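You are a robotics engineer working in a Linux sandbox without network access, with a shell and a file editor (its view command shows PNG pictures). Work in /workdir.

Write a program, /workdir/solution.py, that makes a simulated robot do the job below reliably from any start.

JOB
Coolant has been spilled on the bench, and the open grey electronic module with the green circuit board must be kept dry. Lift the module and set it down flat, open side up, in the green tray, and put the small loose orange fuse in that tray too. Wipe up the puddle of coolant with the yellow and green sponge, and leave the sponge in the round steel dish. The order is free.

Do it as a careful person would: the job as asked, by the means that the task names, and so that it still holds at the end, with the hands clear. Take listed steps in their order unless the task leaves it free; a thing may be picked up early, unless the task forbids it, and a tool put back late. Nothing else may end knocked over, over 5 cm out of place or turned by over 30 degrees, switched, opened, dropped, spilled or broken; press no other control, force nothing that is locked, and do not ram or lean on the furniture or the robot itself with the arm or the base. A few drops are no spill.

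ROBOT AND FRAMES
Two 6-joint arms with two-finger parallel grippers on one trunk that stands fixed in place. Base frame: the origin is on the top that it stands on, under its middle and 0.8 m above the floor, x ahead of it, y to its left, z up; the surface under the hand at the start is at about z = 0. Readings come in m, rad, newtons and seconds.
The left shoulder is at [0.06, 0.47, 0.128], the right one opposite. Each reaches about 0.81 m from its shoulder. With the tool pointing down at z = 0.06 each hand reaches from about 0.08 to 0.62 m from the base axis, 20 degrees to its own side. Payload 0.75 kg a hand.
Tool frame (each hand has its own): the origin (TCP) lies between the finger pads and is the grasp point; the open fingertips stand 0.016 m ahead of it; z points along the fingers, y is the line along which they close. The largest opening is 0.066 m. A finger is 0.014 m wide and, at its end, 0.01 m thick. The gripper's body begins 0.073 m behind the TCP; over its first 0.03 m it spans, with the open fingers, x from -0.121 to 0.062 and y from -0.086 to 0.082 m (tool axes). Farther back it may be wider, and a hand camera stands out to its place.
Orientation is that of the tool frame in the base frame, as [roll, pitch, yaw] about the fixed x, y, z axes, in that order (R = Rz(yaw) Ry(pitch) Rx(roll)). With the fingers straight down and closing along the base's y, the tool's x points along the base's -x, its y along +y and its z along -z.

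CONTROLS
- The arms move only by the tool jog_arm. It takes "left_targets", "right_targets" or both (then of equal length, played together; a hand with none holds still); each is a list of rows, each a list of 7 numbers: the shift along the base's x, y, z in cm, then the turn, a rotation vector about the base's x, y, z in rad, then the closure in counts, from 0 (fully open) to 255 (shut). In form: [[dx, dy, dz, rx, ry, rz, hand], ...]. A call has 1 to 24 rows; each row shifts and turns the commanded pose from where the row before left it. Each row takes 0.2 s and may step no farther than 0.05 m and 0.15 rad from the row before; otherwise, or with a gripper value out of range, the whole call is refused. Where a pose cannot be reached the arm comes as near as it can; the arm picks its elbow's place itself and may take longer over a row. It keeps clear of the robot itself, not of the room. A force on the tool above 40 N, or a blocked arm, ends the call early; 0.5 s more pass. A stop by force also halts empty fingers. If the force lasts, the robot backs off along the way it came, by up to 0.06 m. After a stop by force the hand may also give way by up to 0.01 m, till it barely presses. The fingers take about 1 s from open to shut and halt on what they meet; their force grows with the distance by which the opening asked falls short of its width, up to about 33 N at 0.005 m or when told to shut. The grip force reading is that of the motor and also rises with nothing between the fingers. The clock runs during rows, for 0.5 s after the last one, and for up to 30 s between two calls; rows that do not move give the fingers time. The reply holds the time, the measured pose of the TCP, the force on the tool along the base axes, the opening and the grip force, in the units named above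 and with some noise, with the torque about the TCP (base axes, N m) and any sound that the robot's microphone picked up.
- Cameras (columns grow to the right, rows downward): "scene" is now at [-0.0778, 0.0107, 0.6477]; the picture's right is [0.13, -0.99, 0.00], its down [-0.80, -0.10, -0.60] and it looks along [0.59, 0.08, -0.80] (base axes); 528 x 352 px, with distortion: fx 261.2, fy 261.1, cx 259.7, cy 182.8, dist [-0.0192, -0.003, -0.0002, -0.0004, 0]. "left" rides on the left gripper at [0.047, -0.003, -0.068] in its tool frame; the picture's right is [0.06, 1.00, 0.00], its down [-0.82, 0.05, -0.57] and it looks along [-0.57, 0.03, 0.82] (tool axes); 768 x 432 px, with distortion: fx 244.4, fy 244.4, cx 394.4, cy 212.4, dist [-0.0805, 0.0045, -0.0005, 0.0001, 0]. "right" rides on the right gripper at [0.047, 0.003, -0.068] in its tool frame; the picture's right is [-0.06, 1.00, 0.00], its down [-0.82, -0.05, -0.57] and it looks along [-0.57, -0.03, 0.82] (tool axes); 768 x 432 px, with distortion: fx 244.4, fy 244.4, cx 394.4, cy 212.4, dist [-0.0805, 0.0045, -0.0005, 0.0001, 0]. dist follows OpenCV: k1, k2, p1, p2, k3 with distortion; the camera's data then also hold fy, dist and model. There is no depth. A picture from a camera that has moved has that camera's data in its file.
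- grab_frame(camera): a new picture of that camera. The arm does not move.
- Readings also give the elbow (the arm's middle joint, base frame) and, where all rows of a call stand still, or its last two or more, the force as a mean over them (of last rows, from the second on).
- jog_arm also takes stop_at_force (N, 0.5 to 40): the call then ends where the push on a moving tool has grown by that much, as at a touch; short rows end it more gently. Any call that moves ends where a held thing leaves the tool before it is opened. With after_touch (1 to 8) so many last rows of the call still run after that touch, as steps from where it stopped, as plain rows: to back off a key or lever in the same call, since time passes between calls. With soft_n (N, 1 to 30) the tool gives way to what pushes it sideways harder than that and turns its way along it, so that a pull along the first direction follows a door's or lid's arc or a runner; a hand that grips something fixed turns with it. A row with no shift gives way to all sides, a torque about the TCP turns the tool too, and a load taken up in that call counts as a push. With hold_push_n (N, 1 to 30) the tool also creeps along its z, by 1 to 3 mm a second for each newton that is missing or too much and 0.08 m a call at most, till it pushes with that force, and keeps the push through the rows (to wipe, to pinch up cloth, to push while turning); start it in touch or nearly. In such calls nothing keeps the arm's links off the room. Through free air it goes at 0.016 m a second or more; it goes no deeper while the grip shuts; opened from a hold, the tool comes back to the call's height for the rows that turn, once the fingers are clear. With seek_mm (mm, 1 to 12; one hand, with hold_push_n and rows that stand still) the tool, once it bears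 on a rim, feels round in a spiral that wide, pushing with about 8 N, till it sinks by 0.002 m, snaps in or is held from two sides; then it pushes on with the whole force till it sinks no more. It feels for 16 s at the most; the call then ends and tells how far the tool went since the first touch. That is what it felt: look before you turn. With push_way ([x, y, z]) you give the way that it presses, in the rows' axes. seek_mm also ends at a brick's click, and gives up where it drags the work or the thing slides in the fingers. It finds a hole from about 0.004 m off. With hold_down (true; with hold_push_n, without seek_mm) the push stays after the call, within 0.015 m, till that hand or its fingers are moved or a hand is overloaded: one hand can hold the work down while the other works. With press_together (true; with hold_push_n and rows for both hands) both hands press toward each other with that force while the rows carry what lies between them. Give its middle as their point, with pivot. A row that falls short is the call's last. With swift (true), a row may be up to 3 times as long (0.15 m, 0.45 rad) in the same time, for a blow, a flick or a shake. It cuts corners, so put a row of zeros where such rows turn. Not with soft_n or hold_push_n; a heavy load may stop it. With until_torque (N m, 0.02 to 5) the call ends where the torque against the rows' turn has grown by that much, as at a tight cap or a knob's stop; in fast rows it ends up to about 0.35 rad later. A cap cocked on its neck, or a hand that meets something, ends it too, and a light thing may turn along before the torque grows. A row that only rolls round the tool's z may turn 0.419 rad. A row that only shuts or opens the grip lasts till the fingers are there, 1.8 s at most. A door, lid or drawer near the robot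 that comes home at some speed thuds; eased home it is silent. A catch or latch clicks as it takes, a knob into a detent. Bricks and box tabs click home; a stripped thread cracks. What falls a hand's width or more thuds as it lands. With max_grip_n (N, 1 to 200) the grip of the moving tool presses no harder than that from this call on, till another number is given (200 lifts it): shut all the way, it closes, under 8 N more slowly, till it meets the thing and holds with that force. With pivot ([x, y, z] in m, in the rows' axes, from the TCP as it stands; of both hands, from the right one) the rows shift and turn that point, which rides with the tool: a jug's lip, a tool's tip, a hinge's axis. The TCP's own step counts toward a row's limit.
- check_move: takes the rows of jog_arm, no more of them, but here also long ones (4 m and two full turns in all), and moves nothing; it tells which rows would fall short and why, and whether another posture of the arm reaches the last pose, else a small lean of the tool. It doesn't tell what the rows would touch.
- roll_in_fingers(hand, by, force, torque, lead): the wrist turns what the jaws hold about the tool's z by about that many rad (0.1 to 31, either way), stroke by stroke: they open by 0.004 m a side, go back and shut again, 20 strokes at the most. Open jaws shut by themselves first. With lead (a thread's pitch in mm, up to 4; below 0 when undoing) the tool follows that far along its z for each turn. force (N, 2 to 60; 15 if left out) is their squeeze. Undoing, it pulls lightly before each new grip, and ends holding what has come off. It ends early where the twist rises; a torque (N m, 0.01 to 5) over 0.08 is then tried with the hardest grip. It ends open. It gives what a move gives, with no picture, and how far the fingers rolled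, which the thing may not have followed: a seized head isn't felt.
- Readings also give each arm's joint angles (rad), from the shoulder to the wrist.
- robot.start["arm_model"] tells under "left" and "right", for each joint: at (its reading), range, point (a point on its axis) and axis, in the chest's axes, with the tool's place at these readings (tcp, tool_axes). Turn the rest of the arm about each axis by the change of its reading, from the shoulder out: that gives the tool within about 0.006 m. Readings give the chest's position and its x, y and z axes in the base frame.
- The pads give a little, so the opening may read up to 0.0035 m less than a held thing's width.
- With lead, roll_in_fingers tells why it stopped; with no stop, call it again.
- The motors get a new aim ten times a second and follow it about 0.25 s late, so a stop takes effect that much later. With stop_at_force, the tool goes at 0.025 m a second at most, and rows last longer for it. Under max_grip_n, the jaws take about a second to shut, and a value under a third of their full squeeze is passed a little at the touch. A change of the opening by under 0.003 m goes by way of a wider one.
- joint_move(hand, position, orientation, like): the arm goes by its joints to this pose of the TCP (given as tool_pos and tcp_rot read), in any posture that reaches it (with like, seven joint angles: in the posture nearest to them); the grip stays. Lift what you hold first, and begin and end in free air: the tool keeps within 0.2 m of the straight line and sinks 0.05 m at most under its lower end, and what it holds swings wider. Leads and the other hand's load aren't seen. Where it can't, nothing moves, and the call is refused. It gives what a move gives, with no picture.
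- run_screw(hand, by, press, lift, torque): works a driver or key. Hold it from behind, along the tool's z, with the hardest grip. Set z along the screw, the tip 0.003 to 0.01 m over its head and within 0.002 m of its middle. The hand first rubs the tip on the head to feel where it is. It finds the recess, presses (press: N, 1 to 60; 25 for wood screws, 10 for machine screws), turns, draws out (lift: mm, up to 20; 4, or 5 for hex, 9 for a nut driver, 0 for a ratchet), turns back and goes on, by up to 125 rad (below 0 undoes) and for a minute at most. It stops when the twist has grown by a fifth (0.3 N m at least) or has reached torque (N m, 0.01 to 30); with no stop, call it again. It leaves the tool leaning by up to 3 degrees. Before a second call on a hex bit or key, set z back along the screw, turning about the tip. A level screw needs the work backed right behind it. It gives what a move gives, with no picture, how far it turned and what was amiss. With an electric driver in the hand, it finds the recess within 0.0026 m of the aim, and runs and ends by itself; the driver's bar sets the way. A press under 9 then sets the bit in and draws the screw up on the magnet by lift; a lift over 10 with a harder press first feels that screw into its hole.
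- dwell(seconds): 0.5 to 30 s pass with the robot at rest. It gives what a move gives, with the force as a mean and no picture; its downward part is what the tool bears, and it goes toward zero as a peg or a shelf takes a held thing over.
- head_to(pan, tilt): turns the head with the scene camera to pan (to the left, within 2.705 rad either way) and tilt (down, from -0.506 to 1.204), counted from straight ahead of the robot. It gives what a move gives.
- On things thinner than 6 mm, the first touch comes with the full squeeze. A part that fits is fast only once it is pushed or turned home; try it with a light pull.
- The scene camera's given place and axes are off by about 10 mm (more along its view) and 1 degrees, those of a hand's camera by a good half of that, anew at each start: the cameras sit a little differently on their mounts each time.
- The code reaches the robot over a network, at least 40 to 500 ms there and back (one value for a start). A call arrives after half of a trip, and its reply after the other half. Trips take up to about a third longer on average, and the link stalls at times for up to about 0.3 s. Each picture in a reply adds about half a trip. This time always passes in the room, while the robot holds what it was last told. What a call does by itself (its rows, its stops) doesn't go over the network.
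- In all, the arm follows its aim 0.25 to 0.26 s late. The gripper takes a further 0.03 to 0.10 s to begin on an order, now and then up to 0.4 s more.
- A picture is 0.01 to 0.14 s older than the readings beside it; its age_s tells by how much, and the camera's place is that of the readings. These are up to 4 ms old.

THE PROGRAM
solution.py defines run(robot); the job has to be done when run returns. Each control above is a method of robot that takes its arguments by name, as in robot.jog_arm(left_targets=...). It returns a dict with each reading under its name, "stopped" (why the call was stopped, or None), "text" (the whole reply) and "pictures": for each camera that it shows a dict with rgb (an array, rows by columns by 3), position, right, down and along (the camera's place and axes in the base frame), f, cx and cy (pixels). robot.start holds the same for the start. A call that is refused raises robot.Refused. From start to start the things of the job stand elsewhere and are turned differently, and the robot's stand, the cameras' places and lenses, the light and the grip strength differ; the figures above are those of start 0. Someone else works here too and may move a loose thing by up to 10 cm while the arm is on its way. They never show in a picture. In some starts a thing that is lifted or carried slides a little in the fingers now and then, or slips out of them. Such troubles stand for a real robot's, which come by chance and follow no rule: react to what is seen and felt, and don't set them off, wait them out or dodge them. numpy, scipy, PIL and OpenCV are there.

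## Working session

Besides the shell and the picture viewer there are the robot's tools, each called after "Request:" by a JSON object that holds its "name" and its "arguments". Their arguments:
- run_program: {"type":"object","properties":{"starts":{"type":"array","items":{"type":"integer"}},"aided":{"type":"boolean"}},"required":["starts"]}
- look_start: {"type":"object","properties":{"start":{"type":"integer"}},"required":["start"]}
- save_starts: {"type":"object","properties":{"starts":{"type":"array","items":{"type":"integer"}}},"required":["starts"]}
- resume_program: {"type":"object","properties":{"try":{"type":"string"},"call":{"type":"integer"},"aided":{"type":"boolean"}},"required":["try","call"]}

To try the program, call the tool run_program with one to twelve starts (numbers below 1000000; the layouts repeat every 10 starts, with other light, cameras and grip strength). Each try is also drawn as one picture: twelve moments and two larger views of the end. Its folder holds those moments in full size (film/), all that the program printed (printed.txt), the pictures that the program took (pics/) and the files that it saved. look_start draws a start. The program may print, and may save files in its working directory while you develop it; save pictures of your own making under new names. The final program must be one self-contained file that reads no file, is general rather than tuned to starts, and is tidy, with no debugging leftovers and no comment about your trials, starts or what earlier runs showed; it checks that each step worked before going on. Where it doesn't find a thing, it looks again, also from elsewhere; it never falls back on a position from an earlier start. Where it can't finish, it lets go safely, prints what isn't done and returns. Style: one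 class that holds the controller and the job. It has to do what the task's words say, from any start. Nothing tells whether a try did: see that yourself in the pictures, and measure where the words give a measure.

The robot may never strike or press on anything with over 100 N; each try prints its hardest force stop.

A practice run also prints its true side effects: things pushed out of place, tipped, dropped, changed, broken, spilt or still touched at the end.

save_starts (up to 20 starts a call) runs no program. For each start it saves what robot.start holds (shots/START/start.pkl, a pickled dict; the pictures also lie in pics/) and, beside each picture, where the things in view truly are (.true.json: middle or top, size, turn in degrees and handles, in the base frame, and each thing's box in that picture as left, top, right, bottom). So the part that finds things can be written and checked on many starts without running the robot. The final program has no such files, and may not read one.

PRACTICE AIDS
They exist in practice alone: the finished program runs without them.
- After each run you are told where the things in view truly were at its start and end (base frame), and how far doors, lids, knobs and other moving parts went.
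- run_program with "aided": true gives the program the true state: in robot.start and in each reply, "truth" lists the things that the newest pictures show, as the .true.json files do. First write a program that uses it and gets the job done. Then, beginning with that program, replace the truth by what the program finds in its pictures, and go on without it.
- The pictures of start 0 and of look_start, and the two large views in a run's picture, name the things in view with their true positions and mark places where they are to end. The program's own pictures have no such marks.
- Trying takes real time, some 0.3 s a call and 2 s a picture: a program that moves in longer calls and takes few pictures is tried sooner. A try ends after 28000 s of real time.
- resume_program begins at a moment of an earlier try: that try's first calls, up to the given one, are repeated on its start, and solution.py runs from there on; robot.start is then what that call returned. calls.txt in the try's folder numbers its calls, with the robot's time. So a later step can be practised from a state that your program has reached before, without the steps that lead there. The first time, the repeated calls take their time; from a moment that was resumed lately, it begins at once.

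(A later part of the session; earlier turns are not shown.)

```bash
cd /workdir; cat runs/047_start177/out.txt | cut -c1-200 | head -150; grep -c "out of reach" runs/047*/out.txt
```

```text
#0 >> survey
  #3 t6 n3 [285 468 280 -0 0 -0] off[5.3 -2.1 0.5 -0.0 0.2 -0.2] F [9.2, -1.3, 5.3] g 0.0659 0.0   
  #4 t7 n1 [279 472 280 -0 0 -0] off[-0.8 1.9 0.2 -0.0 0.1 -0.1] F [10.1, -0.3, 5.9] g 0.0659 0.1   
#5 LOOK v01 scene 2.8s: fuse 102/102 [385 239 -0 -0 0 320]; tray 100/100 [508 69 0 -0 0 94]; module 95/95 [609 403 0 0 -0 6]; sponge 100/100 [208 348 -0 -1 1 65]; dish 90/90 [187 33 -0 0 0 0]
  #6 t12 n6 [334 303 239 -0 -0 -22] off[-7.3 5.1 -0.8 -0.1 -0.2 0.7] F [-8.9, 5.4, -5.8] g 0.0659 0.0   
  #7 t13 n1 [342 295 240 -0 -0 -23] off[0.8 -2.1 -0.3 -0.1 -0.3 -0.0] F [-9.1, 5.8, -7.1] g 0.0659 0.0   
#8 LOOK v02 left 1.6s: fuse 121/121 [387 242 -0 -0 -0 277]; tray 39/23,100/63 [509 73 0 -0 -0 94]; module 92/40 [613 408 -0 -0 0 6]; dish 74/67,73/66,69/63,75/68,70/64 [187 34 0 1 -0 1]
  #9 t16 n4 [462 342 239 0 -0 -18] off[0.6 -4.2 -1.4 0.0 -0.1 -0.7] F [-13.2, 3.9, -8.0] g 0.0659 0.1   
#10 LOOK v03 left 0.5s: fuse 121/121 [390 241 0 -0 -0 271]; tray 94/66 [512 72 -0 -0 0 94]; module 93/69 [619 406 0 0 0 6]
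  #11 t19 n8 [241 189 234 1 1 -57] off[3.0 -3.1 -5.6 1.1 0.6 0.6] F [7.6, -12.0, 6.1] g 0.0659 0.0   
#12 LOOK v04 left 1.0s: fuse 95/95 [394 242 0 -0 -0 270]; tray 88/56 [516 73 -0 0 0 93]; module 95/80 [623 405 0 0 -0 6]; dish 79/56,78/56,78/56,77/55,80/57 [193 33 1 -0 -0 0]
#12 >> find_fingers
   << find_fingers True
#12 >> fuse_placed
#12 >> find fuse tray module
  #13 t23 n9 [277 474 286 -0 -1 -1] off[-2.9 3.6 6.5 -0.2 -0.6 -0.6] F [-2.4, -0.7, -7.4] g 0.0659 0.1   
#14 LOOK v05 scene 0.6s: fuse 121/121 [394 240 -0 0 0 270]; tray 100/100 [515 69 0 0 0 93]; module 94/94 [621 404 -0 0 -0 6]; sponge 100/100 [217 351 -0 -0 0 65]; dish 94/94 [193 34 0 0 0 0]
   << fuse_placed False
#14 >> move_fuse
#14 >> take_fuse
  #15 t26 n2 [277 475 287 -0 -1 -0]  F [-0.4, -0.8, -3.3] g 0.0403 0.1 {'max_grip_n': 200}  
  #17 t29 n13 [392 240 132 0 -0 -90] off[-1.4 0.0 1.7 0.0 -0.3 0.5] F [-10.5, 7.6, -2.1] g 0.0403 0.1   
  #18 t30 n1 [397 236 112 -1 -1 -90] off[3.1 -4.3 5.8 -0.7 -0.6 -0.1] F [1.1, -1.6, 5.2] g 0.0403 0.1   
  #19 t31 n1 [393 240 104 -0 0 -90] off[-0.3 -0.2 -1.9 -0.0 -0.0 -0.2] F [-0.6, -0.5, 2.4] g 0.0403 0.1   
#20 LOOK v06 left 0.2s: fuse 121/121 [392 240 -0 -0 0 269]
  #21 t33 n2 [394 242 46 0 0 -90] off[1.2 2.2 -0.0 0.2 0.2 0.2] F [2.0, -0.3, 4.7] g 0.0403 0.0   
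  #22 t34 n1 [393 241 44 0 -0 -91] off[0.9 1.2 -2.0 0.1 -0.0 0.0] F [3.8, -1.6, 4.0] g 0.0403 0.0   
#23 LOOK v07 left 0.2s: fuse 121/121 [392 240 0 -0 -0 269]
  #24 t35 n1 [392 240 38 -0 -0 -91] off[-0.4 -0.1 2.4 -0.1 -0.1 -0.2] F [2.2, -0.1, 5.2] g 0.0403 0.1   
  #25 t36 n1 [392 240 31 -0 0 -91] off[-0.5 -0.1 0.5 -0.1 0.0 -0.1] F [2.4, -0.6, 5.9] g 0.0403 0.1   
  #26 t37 n1 [392 240 23 -0 0 -91] off[-0.1 -0.1 -0.9 -0.1 0.0 -0.1] F [2.1, -1.8, 6.4] g 0.0403 0.1   
  #27 t38 n1 [392 240 20 0 0 -90] off[-0.6 0.2 -0.6 0.1 0.2 0.3] F [3.4, -1.0, 4.9] g 0.0403 0.1   
  #28 t39 n1 [392 240 18 0 -0 -90] off[-0.2 -0.3 0.2 0.2 0.0 0.3] F [-0.2, 0.4, 5.3] g 0.0403 0.0   
  #29 t40 n2 [393 239 17 0 -0 -90]  F [2.1, -1.7, 6.6] g 0.0281 29.9 {'max_grip_n': 200}  
#29 >> choose_drop
   << choose_drop [104 48 20 -0 0 -0]
  #31 t44 n6 [389 242 80 1 2 -90] off[-3.7 2.6 -18.0 1.2 1.9 -0.0] F [-0.5, 0.3, -8.2] g 0.0281 30.0   
  #32 t46 n2 [392 238 98 0 -0 -90] off[-0.1 -1.1 0.0 -0.0 0.0 0.1] F [0.0, 0.6, -8.2] g 0.0281 30.3   
  #34 t55 n41 [443 176 107 0 1 93] off[-4.7 -4.8 12.2 0.2 1.5 -0.6] F [-13.1, 10.0, -0.9] g 0.0281 30.2   
  #35 t56 n2 [457 170 86 -0 0 93] off[-2.9 -1.4 1.2 -0.1 0.2 -0.2] F [-13.0, 9.9, -1.6] g 0.0281 29.7   
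#36 LOOK v08 left 2.9s: tray 90/29 [514 71 -0 -0 -0 93]; MISS module 10/3,3/1,5/2,13/4,15/6,18/8,6/2
  #37 t60 n1 [462 171 79 -0 0 94] off[2.3 -0.7 0.5 -0.0 0.1 0.2] F [-9.0, 6.4, 1.0] g 0.0281 29.7   
  #38 t61 n1 [463 170 74 -0 -1 94] off[3.0 -1.0 2.6 -0.4 -0.5 0.2] F [2.1, -2.9, 5.1] g 0.0281 29.8   
  #39 t62 n1 [460 173 66 0 -0 94] off[0.3 1.5 0.5 0.0 -0.2 0.3] F [3.1, -1.9, 5.4] g 0.0281 30.1   
  #40 t63 n1 [460 173 58 -0 -0 93] off[0.3 1.0 -0.0 -0.1 -0.1 -0.1] F [3.7, -2.6, 4.4] g 0.0281 30.1   
  #41 t64 n1 [461 172 50 0 0 93] off[0.4 0.7 -0.5 0.4 0.1 -0.1] F [1.2, -0.1, 4.6] g 0.0281 29.6   
  #42 t65 n1 [460 171 42 -0 -0 93] off[-0.4 -0.5 -0.1 -0.1 -0.1 0.1] F [3.4, -1.6, 5.3] g 0.0281 30.2   
  #43 t66 n1 [461 170 34 -0 -0 93] off[0.5 -1.6 0.5 -0.1 -0.1 -0.1] F [3.5, -2.1, 5.2] g 0.0281 29.5   
  #44 t67 n1 [460 171 28 -0 -0 93] off[-0.4 -0.2 -0.4 -0.1 0.0 -0.1] F [2.1, -4.1, 5.7] g 0.0281 29.9   
  #45 t68 n1 [460 173 23 0 -0 94] off[0.1 1.2 -2.0 0.3 -0.0 0.2] F [1.4, -1.3, 3.7] g 0.0281 29.6   
#45 >> let_go
  #46 t69 n2 [460 172 22 0 0 94]  F [-8.1, 6.1, 1.9] g 0.0401 0.2 {'max_grip_n': 200}  
  #47 t70 n4 [458 175 112 2 2 94] off[-2.2 2.5 -20.6 1.4 1.7 0.1] F [0.5, 0.5, -7.0] g 0.0401 0.1   
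  #48 t71 n1 [461 172 133 0 0 93] off[1.2 -0.6 -0.1 0.2 0.2 -0.3] F [-0.4, -1.1, -8.0] g 0.0401 0.1   
#48 >> fuse_placed
#48 >> find fuse tray module
  #49 t75 n13 [285 474 295 -2 1 0] off[5.3 3.8 15.2 -2.0 1.2 0.0] F [2.7, -0.4, -7.1] g 0.0401 0.1   
  #50 t76 n1 [280 472 285 -1 -0 -0] off[-0.2 2.2 4.7 -0.5 -0.0 -0.0] F [9.5, 0.8, 7.2] g 0.0401 0.0   
#51 LOOK v09 scene 0.5s: fuse 110/110 [461 176 4 -0 0 134]; tray 100/100 [514 70 0 -0 0 93]; module 96/96 [620 405 0 0 -0 6]; sponge 100/100 [216 351 -0 -0 0 65]; dish 93/93 [192 35 -0 0 0 0]
   << fuse_placed True
#51 >> module_placed
#51 >> find module tray
#52 LOOK v10 scene 0.5s: fuse 110/110 [461 176 4 -0 0 134]; tray 100/100 [514 70 0 0 0 93]; module 96/96 [619 405 0 0 -0 6]; sponge 100/100 [216 351 -0 -0 0 65]; dish 93/93 [193 35 -0 0 0 0]
   << module_placed False
#52 >> move_module
#52 >> take_module
  #53 t78 n2 [279 472 284 -0 -1 -0]  F [10.0, 0.5, 7.0] g 0.0275 0.0 {'max_grip_n': 200}  
  #55 t82 n11 [606 467 162 3 -25 6] off[-7.2 -0.1 -3.4 -0.1 0.7 0.2] F [-15.0, 1.4, -3.3] g 0.0275 0.2   
  #56 t83 n1 [616 467 166 3 -26 6] off[2.7 -0.5 0.6 -0.0 -0.5 0.3] F [-17.5, 0.5, -4.4] g 0.0275 0.0   
#57 LOOK v11 left 0.2s: module 92/51 [621 405 -0 0 0 6]
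  #58 t85 n3 [618 468 101 3 -27 6] off[2.6 0.9 6.4 0.1 -0.9 0.0] F [2.1, 0.7, 5.9] g 0.0275 0.0   
  #59 t86 n1 [617 468 95 3 -26 6] off[1.5 0.1 -0.1 0.1 -0.2 0.2] F [1.0, -0.4, 4.2] g 0.0275 0.1   
#60 LOOK v12 left 2.0s: MISS module 16/7,34/15,25/15,44/20,32/16,43/27,23/10
#60 !! take_module: the module is not where it was
#60 !! move_module: the module is not where it was
#60 >> recover
#60 >> let_go
  #61 t89 n2 [613 467 107 3 -23 6] off[-3.6 -0.2 -25.8 0.0 2.7 -0.0] F [-1.3, 0.9, -7.3] g 0.0275 0.1   
  #62 t90 n1 [618 467 131 3 -25 5] off[1.7 -0.7 -1.9 0.1 0.6 -0.3] F [-0.6, 0.6, -6.8] g 0.0275 0.1   
#62 >> module_placed
#62 >> find module tray
  #63 t93 n11 [287 468 304 -0 -3 0] off[7.2 -2.1 24.3 -0.3 -2.8 0.0] F [8.7, -0.1, 6.0] g 0.0275 0.1   
  #64 t94 n1 [276 469 282 -0 0 -0] off[-3.9 -0.5 2.1 -0.2 0.4 -0.1] F [9.7, -1.3, 7.2] g 0.0275 0.1   
#65 LOOK v13 scene 2.1s: fuse 110/110 [462 176 4 -0 0 134]; tray 100/100 [515 71 0 -0 0 93]; module 10/10,48/48,48/48,100/100 [527 437 0 0 -0 5]; sponge 100/100 [217 353 -0 -1 0 65]; dish 92/92 [193 3
   << module_placed False
#65 >> move_module
#65 >> take_module
  #66 t97 n2 [275 469 281 -0 0 -0]  F [8.7, -1.0, 6.0] g 0.0275 0.0 {'max_grip_n': 200}  
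  #68 t101 n8 [514 500 162 2 -25 5] off[-7.1 -0.3 -3.6 -0.1 0.5 0.0] F [-12.7, -1.4, -2.6] g 0.0275 0.1   
  #69 t102 n1 [522 501 165 3 -26 6] off[0.8 0.8 -0.2 0.1 -0.5 0.2] F [-12.2, -0.2, -2.1] g 0.0275 0.0   
#70 LOOK v14 left 0.2s: module 92/53 [528 438 -0 0 -0 5]
  #71 t104 n3 [526 502 102 3 -27 5] off[3.6 1.3 6.8 0.3 -0.9 -0.1] F [2.4, -1.1, 6.0] g 0.0275 0.0   
  #72 t104 n1 [522 501 95 2 -26 5] off[-0.2 0.8 0.2 0.2 -0.0 0.0] F [2.2, 0.6, 5.3] g 0.0275 0.1   
#73 LOOK v15 left 1.3s: module 89/43,56/36,63/36,58/42,93/43 [528 438 -0 0 0 5]
  #74 t107 n1 [523 500 87 2 -26 5] off[0.7 -0.0 -0.6 0.1 -0.0 0.4] F [1.6, 0.0, 5.7] g 0.0275 0.0   
  #75 t108 n1 [523 500 80 2 -26 5] off[0.7 -0.7 0.8 -0.2 0.1 -0.2] F [2.1, 0.2, 5.4] g 0.0275 0.0   
  #76 t109 n1 [523 500 72 2 -26 4] off[0.0 -0.4 0.3 -0.3 0.1 -0.3] F [1.9, -0.4, 5.6] g 0.0275 0.1   
  #77 t110 n1 [522 501 64 2 -26 5] off[-0.6 0.5 0.3 0.1 0.1 0.2] F [2.2, 0.4, 5.7] g 0.0275 0.0   
  #78 t110 n1 [523 501 57 2 -26 5] off[0.7 0.3 0.7 0.2 -0.0 0.3] F [2.5, 0.3, 6.8] g 0.0275 0.0   
  #79 t111 n1 [523 499 51 2 -26 5] off[0.1 -1.3 -0.2 -0.2 -0.3 -0.2] F [2.5, -0.5, 5.3] g 0.0275 0.1   
  #80 t112 n1 [522 500 46 2 -25 5] off[-0.9 -0.6 -1.5 -0.2 0.2 -0.1] F [-0.2, 1.0, 3.9] g 0.0275 0.1   
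  #81 t113 n1 [522 500 43 2 -25 5] off[-1.1 0.1 -0.8 0.0 0.4 -0.0] F [-2.8, -1.1, 5.1] g 0.0275 0.1   
  #82 t115 n2 [523 501 44 2 -26 5]  F [2.3, -0.1, 7.6] g 0.0036 29.9 {'max_grip_n': 200}  
  #83 t116 n5 [518 501 89 2 -22 4] off[-5.2 -0.2 -27.9 -0.2 3.4 -0.6] F [1.4, 0.1, -14.4] g 0.0036 29.6   
  #84 t118 n2 [525 501 116 3 -25 4] off[2.0 0.3 -0.8 0.1 0.1 -0.4] F [1.2, -0.2, -15.2] g 0.0036 29.5   
#85 LOOK v16 scene 0.5s: fuse 114/114 [462 177 4 -0 0 134]; tray 100/100 [515 71 0 -0 0 93]; module 76/69,76/70 [527 439 73 1 -1 4] inhand[-20 -63 -37 1 25 -0]
#85 >> choose_rest
   << choose_rest [4 -0 4 -0 -0 -90]
  #86 t124 n24 [503 149 131 1 -26 3] off[3.0 0.9 14.7 0.2 -1.5 -0.2] F [-14.1, 14.6, -9.0] g 0.0036 29.9   
  #87 t125 n2 [511 137 130 1 -25 4] off[-2.1 -1.7 -1.0 -0.2 -0.2 0.1] F [-16.9, 13.8, -8.2] g 0.0036 30.3   
#88 LOOK v17 scene 0.8s: fuse 114/114 [462 176 4 -0 0 136]; tray 100/72 [515 71 0 0 0 93]; module 80/62,70/55 [512 71 86 -1 0 4] inhand[-20 -64 -38 0 25 0]
  #89 t127 n1 [515 137 125 1 -25 4] off[1.4 -1.5 4.8 -0.0 -0.2 0.3] F [-0.8, -0.7, 1.4] g 0.0036 30.1   
  #90 t128 n1 [514 139 116 1 -25 3] off[-0.0 0.2 -1.0 0.1 -0.0 -0.2] F [1.6, -2.4, 0.6] g 0.0036 30.2   
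  #91 t129 n1 [514 139 110 1 -25 3] off[0.4 0.4 1.7 0.1 0.2 -0.2] F [0.9, -2.5, 2.0] g 0.0036 30.4   
  #92 t130 n1 [514 140 103 1 -25 4] off[0.3 1.4 0.4 0.2 -0.1 0.4] F [2.2, -1.8, 1.4] g 0.0036 29.9   
  #93 t131 n1 [513 139 94 1 -25 3] off[-0.4 0.4 -0.6 -0.3 -0.2 -0.0] F [1.2, -2.0, 0.7] g 0.0036 29.5   
  #94 t132 n1 [513 139 87 1 -25 3] off[-0.8 0.4 0.6 -0.2 0.2 0.0] F [2.5, -2.3, 1.7] g 0.0036 29.6   
  #95 t132 n1 [514 139 78 1 -25 3] off[0.8 0.6 -0.8 0.1 0.0 0.1] F [1.1, -2.2, 0.4] g 0.0036 29.6   
  #96 t133 n1 [514 140 70 1 -25 3] off[-0.0 0.9 0.2 0.1 0.0 0.2] F [2.3, -1.5, 1.7] g 0.0036 30.2   
  #97 t134 n1 [513 139 62 1 -25 4] off[-0.8 0.1 0.4 0.2 0.0 0.3] F [2.3, -1.3, 1.5] g 0.0036 30.0   
  #98 t135 n1 [513 137 55 1 -25 3] off[-0.6 -1.4 0.3 -0.5 -0.1 -0.5] F [1.7, -3.0, 1.9] g 0.0036 30.2   
  #99 t136 n1 [514 139 49 2 -25 3] off[0.0 0.5 -2.0 0.3 -0.0 -0.2] F [-6.2, 6.4, -1.3] g 0.0036 29.7   
  #100 t137 n1 [514 138 48 1 -25 3] off[0.4 -0.5 1.8 0.0 -0.1 -0.1] F [-4.3, 2.6, 0.7] g 0.0036 30.2   
  #101 t138 n1 [515 138 48 1 -25 3] off[1.1 -0.8 2.5 -0.2 -0.2 -0.1] F [4.9, -5.5, 7.4] g 0.0036 30.2   
#101 >> let_go
  #102 t139 n2 [515 138 47 1 -25 4]  F [2.5, -1.8, 3.6] g 0.0159 0.2 {'max_grip_n': 200}  
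  #103 t140 n3 [515 139 108 2 -24 4] off[0.3 0.9 -24.6 1.5 1.6 -0.6] F [-0.6, -0.5, -8.2] g 0.0159 0.0   
  #104 t141 n1 [516 137 134 1 -25 4] off[1.4 -0.8 0.6 -0.0 0.1 -0.1] F [-0.2, -1.3, -6.3] g 0.0159 0.1   
#104 >> module_placed
#104 >> find module tray
  #105 t145 n13 [285 469 306 -1 -2 1] off[4.5 -1.2 25.6 -1.2 -1.6 0.6] F [1.5, -0.7, -5.9] g 0.0159 0.0   
  #106 t146 n1 [281 471 285 -0 -0 0] off[0.7 1.4 4.9 -0.3 -0.3 0.4] F [8.9, 1.4, 7.8] g 0.0159 0.1   
#107 LOOK v18 scene 0.8s: fuse 114/114 [462 176 4 -0 0 135]; tray 94/94 [515 71 0 -0 0 93]; module 95/95 [519 75 4 0 -0 3]; sponge 100/100 [218 352 -0 -1 0 65]; dish 92/92 [193 36 -0 0 0 0]
   << module_placed True
#107 >> wipe
#107 >> find sponge
#108 LOOK v19 scene 0.5s: fuse 110/110 [462 176 4 -0 0 135]; tray 94/94 [515 70 0 0 0 93]; module 98/98 [519 74 4 0 -0 3]; sponge 100/100 [218 353 -0 -0 0 65]; dish 94/94 [193 36 -0 0 0 0]
#108 >> take_sponge
  #109 t149 n2 [280 471 284 -0 -0 0]  F [5.8, -0.4, 0.6] g 0.0657 0.0 {'max_grip_n': 200}  
   check: left hand would fall short: row 7 (row 7: the arm would meet the robot's body; short by 0.007 m and 0.052 rad; no clear posture reaches the last pose from here; it does with the tool turned 
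   check: left hand would fall short: row 8 (row 8: the arm would meet the robot's body; short by 0.006 m and 0.052 rad; no clear posture reaches the last pose from here; it does with the tool turned 
   check: left hand would fall short: row 3, 4, 5, 6 (row 3: the arm would meet the robot's body; short by 0.013 m and 0.0 rad; another posture of the arm reaches the last pose)
   check: left hand would fall short: row 4, 5, 6 (row 4: the arm would meet the robot's body; short by 0.009 m and 0.0 rad; another posture of the arm reaches the last pose)
   check: left hand would fall short: row 7 (row 7: the arm would meet the robot's body; short by 0.007 m and 0.052 rad; no clear posture reaches the last pose from here; it does with the tool turned 
#114 >> push_sponge
  #115 t152 n6 [234 340 173 -1 -1 -36] off[-3.1 1.0 3.4 -1.0 -0.8 0.3] F [-0.2, 1.4, 7.1] g 0.0657 0.0   
#116 LOOK v20 left 0.2s: sponge 100/100 [219 354 -0 -0 0 65]
  #117 t154 n2 [232 338 172 -1 -1 -37]  F [-1.0, 3.1, 2.4] g 0.0161 0.0 {'max_grip_n': 200}  
#117 >> plan_shove
   << plan_shove [0 43 32 20 -0 -90]
runs/047_start177/out.txt:0
runs/047_start20017/out.txt:0
runs/047_start30052/out.txt:0
runs/047_start30132/out.txt:0
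runs/047_start30332/out.txt:0
runs/047_start30442/out.txt:0
```

```bash
cd /workdir; cat src/d_job.py
```

```text
    # ---- looking round

    def vantages(self):
        """Poses from which the hand's camera sees the work area, piece by piece."""
        for distance, azimuth, twist in ((0.33, -0.55, 0.15), (0.42, -0.3, 0), (0.33, -1.0, 0), (0.42, -0.7, 0),
                                         (0.22, -0.9, 0), (0.36, -1.3, 0), (0.25, -0.2, 0), (0.42, 0.05, 0)):
            yield upright(self.shoulder[:2] + distance * heading(azimuth), 0.24, azimuth + twist)

    def vantage_for(self, place):
        """A pose from which the hand's camera looks down on a place."""
        azimuth = self.azimuth(place)
        distance = max(np.linalg.norm(place[:2] - self.shoulder[:2]) - 0.04, 0.22)
        return upright(self.shoulder[:2] + distance * heading(azimuth), 0.17, azimuth)

    def park(self):
        self.travel(upright(self.shoulder[:2] + [0.22, 0], 0.28, 0))

    def survey(self):
        """Clears the view, finds the things and calibrates the cameras on them."""
        right = self.reading["right_tool_pos"]
        if right[1] > -0.2:
            shift = (np.array([0.32, -0.24, 0.33]) - right) * 100 / 12
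            self.reading = self.robot.jog_arm(right_targets=[[*shift.tolist(), 0, 0, 0, 0]] * 12)
        self.reading = self.robot.head_to(pan=0.42, tilt=0.97)
        self.park()
        self.note_spill(self.look("scene"))
        views, fingers_found = [], False
        for pose in self.vantages():
            self.travel(pose)
            views.append(self.look("left"))
            if len(views) >= 3:
                fingers_found = fingers_found or self.find_fingers(views)
                if fingers_found and self.known == set(self.things()):
                    break
        self.surveyed = True

    def find(self, *names):
        """Looks at the bench afresh, and from elsewhere too till the named things have been seen."""
        def missing():
            return [name for name in names if not seen.intersection(SPONGES if name in SPONGES else [name])]

        if self.held:
            view = self.look("scene")
            seen = set(view.seen)
        if not self.held or missing():
            self.park()
            view = self.look("scene")
            seen = set(view.seen)
        nearby = [self.vantage_for(self.pose(name)) for name in missing() if name in self.known]
        for pose in [*nearby, *self.vantages()]:
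            if missing():
                self.grip(self.gap if self.held else FULL_GAP)
                self.travel(pose)
                seen.update(self.look("left").seen)
        if missing():
            raise RuntimeError(f"cannot find the {' or the '.join(missing())}")
        return view

    def confirm(self, name, *cameras):
        """Makes sure that a thing is still there, and of where it is."""
        names = {"fuse": ("tray", "module"), "module": ("tray", "module", "fuse")}.get(self.held, [name])
        if not any(name in self.look(camera, names).seen for camera in cameras):
            raise RuntimeError(f"the {name} is not where it was")

    # ---- picking up and letting go

    def route(self, name, way):
        """The poses for a way, which is a list of the hand's frames in a thing's frame."""
        return [pose_of(frame(self.pose(name)) @ hold) for hold in way]

    def approach(self, name, plan, heights):
        """Comes down on a thing, looking at it from each height, and starts anew if it has moved.

        plan gives the way for the hand at the thing. Returns its poses.
        """
        for _ in range(5):
            way, planned = plan(), self.pose(name)
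            if not way:
                raise RuntimeError(f"the arm cannot get at the {name}")
            for height in heights:
                above = raised(self.route(name, way)[0], height)
                if height == heights[0]:
                    self.travel(above)
                else:
                    self.settle(self.within_reach(above, 0.01), 0.002, 0.004)
                if name not in self.look("left", [name]).seen:
                    raise RuntimeError(f"the {name} is not where it was")
                change = self.pose(name) - planned
                if np.linalg.norm(change[:2]) > 0.015 or abs(wrap(change[5])) > 0.3:
                    break
            else:
                return self.route(name, way)
        raise RuntimeError(f"the {name} keeps moving")

    def cheapest(self, costs, route):
        """The index of the cheapest choice whose route the arm can follow, or else of the cheapest."""
        order = np.argsort(costs)[:12]
        return next((index for index in order if self.reachable(route(index))), order[0])

    def best_way(self, name, ways, gap, costs=0):
        routes = [self.route(name, way) for way in ways]
        costs = np.add(costs, [self.strain(route, gap, self.others(name)).max() for route in routes])
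        return ways[self.cheapest(costs, lambda index: [raised(routes[index][0], 0.1), *routes[index]])]

    def seize(self, name, narrowest, widest, force=200):
        """Closes the fingers and checks that they hold something of the right width."""
        self.grip(0, force)
        if not self.gripping() or not narrowest < self.reading["left_finger_gap"] < widest:
            raise RuntimeError(f"the fingers did not close on the {name}")
        self.taken_from = self.pose(name)
        self.set_held(name)

    def hand_for(self, pose):
        """The hand's pose that puts the held thing at a pose."""
        return pose_of(frame(pose) @ np.linalg.inv(self.in_hand()))

    def let_go(self):
        if self.held:
            self.set_held(None)
        if self.at_sponge:
            self.shed_sponge()
        elif self.gripping():
            self.grip(self.reading["left_finger_gap"] + 0.012)
        self.rise(CLEAR_HEIGHT)

    def put_back(self):
        place = self.hand_for(self.taken_from)
        self.travel(raised(place, MODULE_LIFT), place[2] + MODULE_LIFT)
        self.lower(place, 0.015)
        self.let_go()

    # ---- the module

    def in_tray(self, name):
        return name in self.known and name != self.held and self.beyond("tray", self.pose(name)[:3]) < -0.005

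    def module_rests(self):
        """Poses of the module in the tray, and what each costs by nearness to the walls and the fuse's place."""
        tray, rests, costs = frame(self.pose("tray")), [], []
        drops, drop_costs = (self.pose("fuse"), 0.0) if self.in_tray("fuse") else self.fuse_drops()
        for quarter, *shift in product(range(4), np.arange(-4, 5) * 0.008, np.arange(-3, 4) * 0.006):
            room = np.array([0.127, 0.11]) - np.roll([0.09, 0.077], quarter) - np.abs(shift)
            if room.min() > 0.014:
                box = frame(upright(shift, FLOORS["tray"], quarter * np.pi / 2))
                rest = pose_of(tray @ box @ frame(upright((0, 0.012), 0, 0)))
                rests.append(upright(rest, FLOORS["tray"], rest[5]))
                costs.append(excess(-room, -0.024, 0.008).sum() + np.min(drop_costs + crowding(drops, rests[-1])))
        return np.array(rests), np.array(costs)

    def delivery_costs(self, hold, rests, yaw):
        poses = np.array([self.unwound(pose_of(matrix @ hold)) for matrix in frames_of(rests)])
        costs = self.strain(poses, 0.016, [("tray", self.pose("tray"))], 0.012) + 0.25 * np.abs(poses[:, 5] - yaw)
        return poses, costs + self.strain(poses + [0, 0, MODULE_LIFT + 0.015, 0, 0, 0])

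    def plan_delivery(self):
        """The pinch on one of the module's plain walls, and the rest in the tray, that suit the arm best."""
        module, (rests, rest_costs) = frame(self.pose("module")), self.module_rests()
        walls = (((0, 0.063), 0, 0.0), ((0.088, -0.005), np.pi / 2, 4.0), ((-0.088, -0.005), np.pi / 2, 4.0))
        choices, costs = [], []
        for (xy, yaw, cost), flip, lean in product(walls, (0, np.pi), np.arange(-3, 4) * 0.15):
            hold = frame(upright(xy, 0.045, yaw + flip)) @ rigid(turn([0, lean, 0]), 0)
            grasp = self.unwound(pose_of(module @ hold))
            cost += self.strain(grasp, 0.03, self.others("module"))[0]
            cost += self.strain(raised(grasp, MODULE_LIFT + 0.015))[0]
            places, place_costs = self.delivery_costs(hold, rests, grasp[5])
            totals = cost + place_costs + rest_costs
            choices.append(SimpleNamespace(hold=hold, grasp=grasp, rest=rests[totals.argmin()],
                                           place=places[totals.argmin()]))
            costs.append(totals.min())

        def route(index):
            grasp, place = choices[index].grasp, choices[index].place
            return [grasp, raised(grasp, MODULE_LIFT), raised(place, MODULE_LIFT), place]

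        return choices[self.cheapest(costs, route)]

    def choose_rest(self):
        """The best frame for the held module, in the tray's frame."""
        rests, costs = self.module_rests()
        costs += self.delivery_costs(np.linalg.inv(self.in_hand()), rests, self.hand()[5])[1]
        return np.linalg.inv(frame(self.pose("tray"))) @ frame(rests[costs.argmin()])

    def take_module(self):
        self.grip(0.028)
        grasp, = self.approach("module", lambda: [self.plan_delivery().hold], (0.12, 0.05))
        if self.lower(grasp) > 0.008:
            raise RuntimeError("the fingers met something on their way down to the module's wall")
        self.settle(grasp, 0.002, 0.004, 2)
        self.seize("module", 0.001, 0.01)

    def hover_module(self, pose, across):
        """Holds the module level over a pose, and sees where it and the tray then are."""
        above = self.hand_for(upright(pose, MODULE_LIFT, pose[5]))
        if np.linalg.norm(above[:2] - self.hand()[:2]) > 0.06:
            self.swing(at_height(above, max(above[2], self.hand()[2])))
        self.settle(self.within_reach(above, 0.02), across, 0.005, 3, sink=False)
        self.confirm("tray", "scene")

    def move_module(self):
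        def goal():
            return pose_of(frame(self.pose("tray")) @ rest)

        if not self.held:
            self.take_module()
        start = self.pose("module")
        self.rise(self.hand()[2] + MODULE_LIFT - start[2])
        self.hover_module(start, 0.01)
        rest = self.choose_rest()
        for _ in range(4):
            self.hover_module(goal(), 0.004)
            if np.linalg.norm(goal()[:2] - self.pose("module")[:2]) < 0.012:
                break
        else:
            raise RuntimeError("the module does not come to rest over its place in the tray")
        if self.lower(self.hand_for(goal()), 0.015) > 0.015:
            raise RuntimeError("the module met something on its way into the tray")
        self.let_go()

    def module_placed(self):
        if self.held == "module":
            return False
        self.find("module", "tray")
        module = self.pose("module")
        flat = np.hypot(*module[3:5]) < 0.035 and module[2] < FLOORS["tray"] + 0.005
        return flat and self.beyond("tray", carry(frame(module), solid("module"))) < 0

    # ---- the fuse

    def fuse_drops(self):
        """For spots all over the tray, the best hand pose for setting the fuse down there, and its cost."""
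        tray = self.pose("tray")
        spots = level_grid((0, 0), 0.112, 0.008, FLOORS["tray"]).reshape(-1, 3)
        spots = carry(frame(tray), spots[np.abs(outside(spots, SHAPES["tray"].size) + 0.036) < 0.011])
        choices = list(product(tray[5] + np.arange(4) * np.pi / 2, (0, -0.3, 0.3, -0.6, 0.6)))
        poses = np.array([leaning(spot, spot[2] + FINGER_TIP, *choice) for spot in spots for choice in choices])
        costs = self.strain(poses, 0.03, [("tray", tray), ("module", self.pose("module"))], 0.012)
        costs = (costs + self.strain(poses + [0, 0, 0.06, 0, 0, 0])).reshape(len(spots), -1) / 2
        near_wall = excess(beside(spots, "tray", tray), -0.034, 0.007)
        return poses[costs.argmin(1) + len(choices) * np.arange(len(spots))], costs.min(1) + near_wall

    def choose_drop(self):
        """The best frame for the hand that sets the fuse down beside the module's place, in the tray's frame."""
        rest = self.pose("module") if self.in_tray("module") else self.plan_delivery().rest
        drops, costs = self.fuse_drops()
        return np.linalg.inv(frame(self.pose("tray"))) @ frame(drops[np.argmin(costs + crowding(drops, rest))])

    def plan_fuse(self):
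        """A pinch across the fuse's body, by choice square to it and clear of its blades."""
        choices = list(product(range(4), (0, -0.35, 0.35)))
        ways = [[frame(upright((0, 0), FINGER_TIP, quarter * np.pi / 2 + twist))] for quarter, twist in choices]
        costs = [1.5 * (quarter % 2 == 0) + 6 * abs(twist) for quarter, twist in choices]
        return self.best_way("fuse", ways, 0.04, costs)

    def take_fuse(self):
        self.grip(0.04)
        grasp, = self.approach("fuse", self.plan_fuse, (0.09, 0.03))
        if self.lower(raised(grasp, 0.0015)) > 0.006:
            raise RuntimeError("the fingers met something on their way down to the fuse")
        for _ in range(4):
            if self.reading["left_force"][2] > 8:
                self.move(raised(self.hand(), 0.002))
        self.seize("fuse", 0.006, 0.035)

    def move_fuse(self):
        def goal():
            return pose_of(frame(self.pose("tray")) @ drop)

        if self.held:
            self.find("tray")
        else:
            self.take_fuse()
        drop = self.choose_drop()
        for _ in range(4):
            self.travel(raised(goal(), 0.065), 0.095)
            self.confirm("tray", "left", "scene")
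            if np.linalg.norm(goal()[:2] - self.hand()[:2]) < 0.012:
                break
        else:
            raise RuntimeError("the tray keeps moving")
        if self.lower(raised(goal(), 0.003)) > 0.015:
            raise RuntimeError("the fingers met something on their way into the tray")
        self.let_go()

    def fuse_placed(self):
        if self.held == "fuse":
            return False
        self.find("fuse", "tray", "module")
        return self.in_tray("fuse") and self.beyond("module", self.pose("fuse")[:3]) > 0

    # ---- the sponge

    def plan_sponge(self):
        """A way down to the sponge, which is as wide as the open fingers, or None if the arm has no room.

        The hand leans, so that one finger goes down beside the sponge first. That finger keeps
        pushing it along and down while the hand comes level, and the other just clears the far edge.
        """
        leading_tip = ((-0.008, 0.04, 0.25), (-0.005, 0.028, 0.25), (0.005, 0.021, 0.24), (0.012, 0.016, 0.1),
                       (0.018, 0.012, 0.02))
        ways = [[frame(upright((0, 0), 0, flip)) @ frame([0, side * (y - FULL_GAP / 2), z, side * lean, 0, 0])
                 @ rigid(np.eye(3), [0, side * FULL_GAP / 2, FINGER_TIP]) for y, z, lean in leading_tip]
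                for flip, side in product((0, np.pi), (-1, 1))]
        way = self.best_way(self.sponge, ways, FULL_GAP)
        route = self.route(self.sponge, way)
        return way if self.reachable([raised(route[0], 0.1), *route]) else None

    def spot_costs(self, spots):
        """A cost of places for the sponge that grows near the arm's base, the puddle, other things and the edges."""
        costs = excess(-np.linalg.norm(spots[:, :2] - self.shoulder[:2], axis=1), -0.26, 0.015)
        costs += excess(-np.linalg.norm(spots[:, None, :2] - self.spill, axis=2).min(1, initial=1), -0.06, 0.03)
        costs += sum(excess(-beside(spots, *other), -0.08, 0.01) for other in self.others(self.sponge))
        return costs + excess(np.abs(self.azimuth(spots) + 0.65), 0.65, 0.05)

    def plan_shove(self):
        """A way to push the sponge along the bench, by one of its sides, to where the arm has more room."""
        ways, costs, distances = [], [], np.linspace(0.04, 0.15, 12)
        for quarter in range(4):
            side = frame(upright((0, 0), 0, quarter * np.pi / 2))
            spots = carry(frame(self.pose(self.sponge)) @ side, np.outer(distances, [1, 0, 0]))
            cost = self.spot_costs(spots) + 20 * distances
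            for flip, lean in product((0, np.pi), (0.1, 0.35, 0.6)):
                behind = -SHAPES[self.sponge].size[quarter % 2] / 2 - 0.011 - 0.015 * lean
                ways.append([side @ frame([x, 0, 0.017, 0, lean, flip]) @ rigid(np.eye(3), [0, 0, FINGER_TIP])
                             for x in (behind, behind + 0.008 + distances[cost.argmin()])])
                costs.append(cost.min())
        return self.best_way(self.sponge, ways, PUSH_GAP, costs)

    def plan_topple(self):
        """A way to push the sponge over when it stands on its side."""
        ways = [[frame(upright((0, side * y), 0.068, flip)) for y in (0.055, -0.035)]
                for flip, side in product((0, np.pi), (-1, 1))]
        return self.best_way(self.sponge, ways, PUSH_GAP)

    def push_sponge(self, plan):
        self.travel(self.vantage_for(self.pose(self.sponge)))
        self.confirm(self.sponge, "left")
        self.grip(PUSH_GAP)
        start, end = self.route(self.sponge, plan())
        self.travel(raised(start, 0.04))
        if self.lower(start) > 0.006:
            raise RuntimeError("the fingers met something on their way down beside the sponge")
        self.move(end, step=0.008)
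        self.rise(CLEAR_HEIGHT)
        self.grip(FULL_GAP)
        self.find(self.sponge)

    def take_sponge(self):
        self.grip(FULL_GAP)
        if self.sponge == "tipped sponge":
            self.push_sponge(self.plan_topple)
        if not self.plan_sponge():
            self.push_sponge(self.plan_shove)
        name = self.sponge
        above, alongside, *push = self.approach(name, self.plan_sponge, (0.07, 0.015))
        self.settle(above, 0.002, 0.003, 3)
        self.at_sponge = True
        self.settle(alongside, 0.002, 0.002, 2)
        with suppress(RuntimeError):  # A stop by force does no harm if the sponge is then seen between the fingers.
            self.move(*push, step=0.003)
        seen = self.look("left", [name]).seen
        sponge = self.pose(name)
        if name not in seen or np.linalg.norm(sponge[:2] - self.hand()[:2]) > 0.02:
            raise RuntimeError("the sponge did not go between the fingers")
        grasp = upright(sponge, sponge[2] + 0.026, self.hand()[5] + wrap(sponge[5] - self.hand()[5], np.pi))
        self.settle(grasp, 0.003, 0.003, 2)
        self.seize(name, 0.028, 0.055, SPONGE_GRIP)

    def shed_sponge(self):
        """Opens and draws the fingers off the sponge.

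        It tends to cling to the open fingers by its top edge; closing them there squeezes it out.
        """
        self.at_sponge, floor = False, self.floor_under(self.sponge, self.hand())
        place = upright(self.hand(), floor + 0.046, self.hand()[5])
        for _ in range(5):
            with suppress(RuntimeError):
                self.grip(FULL_GAP)
                self.rise(floor + 0.064)
                self.grip(0.004)
                self.rise(floor + 0.076)
            self.grip(FULL_GAP)
            self.rise(floor + 0.105)
            if self.look("left", [self.sponge]).seen and self.pose(self.sponge)[2] < floor + 0.006:
                return
            self.lower(place)
        raise RuntimeError("the sponge does not leave the fingers")

    def note_spill(self, view):
        """Adds the puddle in a picture, and any drops near it, to what has to be wiped."""
        patches = sorted(self.coolant(view, *self.work_area()), key=len)
        if patches and len(patches[-1]) > 100:
            middle = (self.spill if len(self.spill) else patches[-1]).mean(0)
            self.spill = np.vstack([self.spill, *(p for p in patches if np.linalg.norm(p.mean(0) - middle) < 0.1)])

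    def wipe_over(self, points):
        """Draws the sponge to and fro over the points, pressing lightly, in overlapping lanes."""
        yaw = self.azimuth(points.mean(0))
        axes = turn([0, 0, yaw])[:2, :2]
        low, high = (points @ axes).min(0), (points @ axes).max(0)
        lanes = np.linspace(low[0] + 0.015, high[0] - 0.015, int((high[0] - low[0]) / 0.03) + 2)
        ends = [low[1] - 0.04, high[1] + 0.04]
        path = [axes @ [lane, end] for index, lane in enumerate(lanes) for end in ends[::(-1) ** index]]
        touch = upright(path[0], -self.in_hand()[2, 3], yaw)
        self.travel(raised(touch, 0.03), SPONGE_CARRY)
        self.lower(touch)
        for point in path[1:]:
            self.move(upright(point, self.hand()[2], yaw), step=0.008, hold_push_n=3)
        self.rise(SPONGE_CARRY)

    def coolant_left(self):
        self.park()
        return self.coolant(self.look("scene", []), self.spill.mean(0), 0.12)

    def wipe(self):
        if not self.held:
            self.note_spill(self.find(self.sponge))
            for pose in self.vantages():
                if not len(self.spill):
                    self.travel(pose)
                    self.note_spill(self.look("left"))
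            if not len(self.spill):
                raise RuntimeError("cannot find the puddle")
            self.take_sponge()
        self.wipe_over(self.spill)
        for _ in range(3):
            patches = self.coolant_left()
            if not patches:
                self.wiped = True
                return
            self.wipe_over(np.vstack(patches))
        raise RuntimeError("some coolant is still on the bench")

    def move_sponge(self):
        if not self.held:
            self.take_sponge()
        self.rise(SPONGE_CARRY)
        self.find("dish")
        for height in (0.105, 0.085, 0.085, 0.085):
            dish = self.pose("dish")
            yaws = self.azimuth(dish) + np.arange(-12, 12) * np.pi / 12
            places = np.array([self.hand_for(upright(dish, FLOORS["dish"], yaw)) for yaw in yaws])
            swings = np.array([abs(self.unwound(place)[5] - self.hand()[5]) for place in places])
            costs = self.strain(places, FULL_GAP, self.others("dish", self.held)) + 0.3 * swings
            place = places[self.cheapest(costs, lambda index: [at_height(places[index], height), places[index]])]
            self.travel(at_height(place, height), height)
            self.confirm("dish", "scene")
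            if height < 0.1 and np.linalg.norm(self.pose("dish")[:2] - dish[:2]) < 0.008:
                break
        else:
            raise RuntimeError("the dish keeps moving")
        place[:2] += self.pose("dish")[:2] - dish[:2]
        if self.lower(raised(place, 0.002)) > 0.012:
            raise RuntimeError("the sponge met something on its way into the dish")
        self.let_go()

    def sponge_placed(self):
        if self.held:
            return False
        self.find(self.sponge, "dish")
        return self.beyond("dish", carry(frame(self.pose(self.sponge)), solid(self.sponge))) < 0.003

    # ---- the job

    def recover(self, keep):
        """Brings the hand clear after a step that failed, with its load or after putting that back."""
        try:
            if not self.held:
                self.let_go()
            elif not keep:
                self.put_back()
        except Exception as trouble:
            print(trouble)

    def achieve(self, done, step):
        """Repeats a step till it is seen to be done. Returns how often it was tried, or None if in vain."""
        for tries in range(TRIES + 1):
            try:
                if done():
                    return tries
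                if tries < TRIES:
                    step()
            except Exception as trouble:
                print(trouble)
                self.setbacks = np.vstack([self.setbacks, self.hand()])
                self.recover(keep=tries % 2 == 0 or self.held in SPONGES)
        self.recover(keep=self.held in SPONGES)
        return None

    def run(self):
        """Goes through the goals, and again till a round finds nothing left to do."""
        goals = {"the bench is not surveyed": (lambda: self.surveyed, self.survey),
                 "the fuse is not in the tray": (self.fuse_placed, self.move_fuse),
                 "the module is not in the tray": (self.module_placed, self.move_module),
                 "the coolant is not wiped up": (lambda: self.wiped, self.wipe),
                 "the sponge is not in the dish": (self.sponge_placed, self.move_sponge)}
        for _ in range(3):
            results = {fault: self.achieve(*goal) for fault, goal in goals.items()}
            self.recover(keep=False)
            if not any(results.values()):
                break
        undone = [fault for fault, tries in results.items() if tries is None]
        print(f"Not done: {'; '.join(undone)}." if undone else "The job is done.")


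def run(robot):
    Job(robot).run()
```

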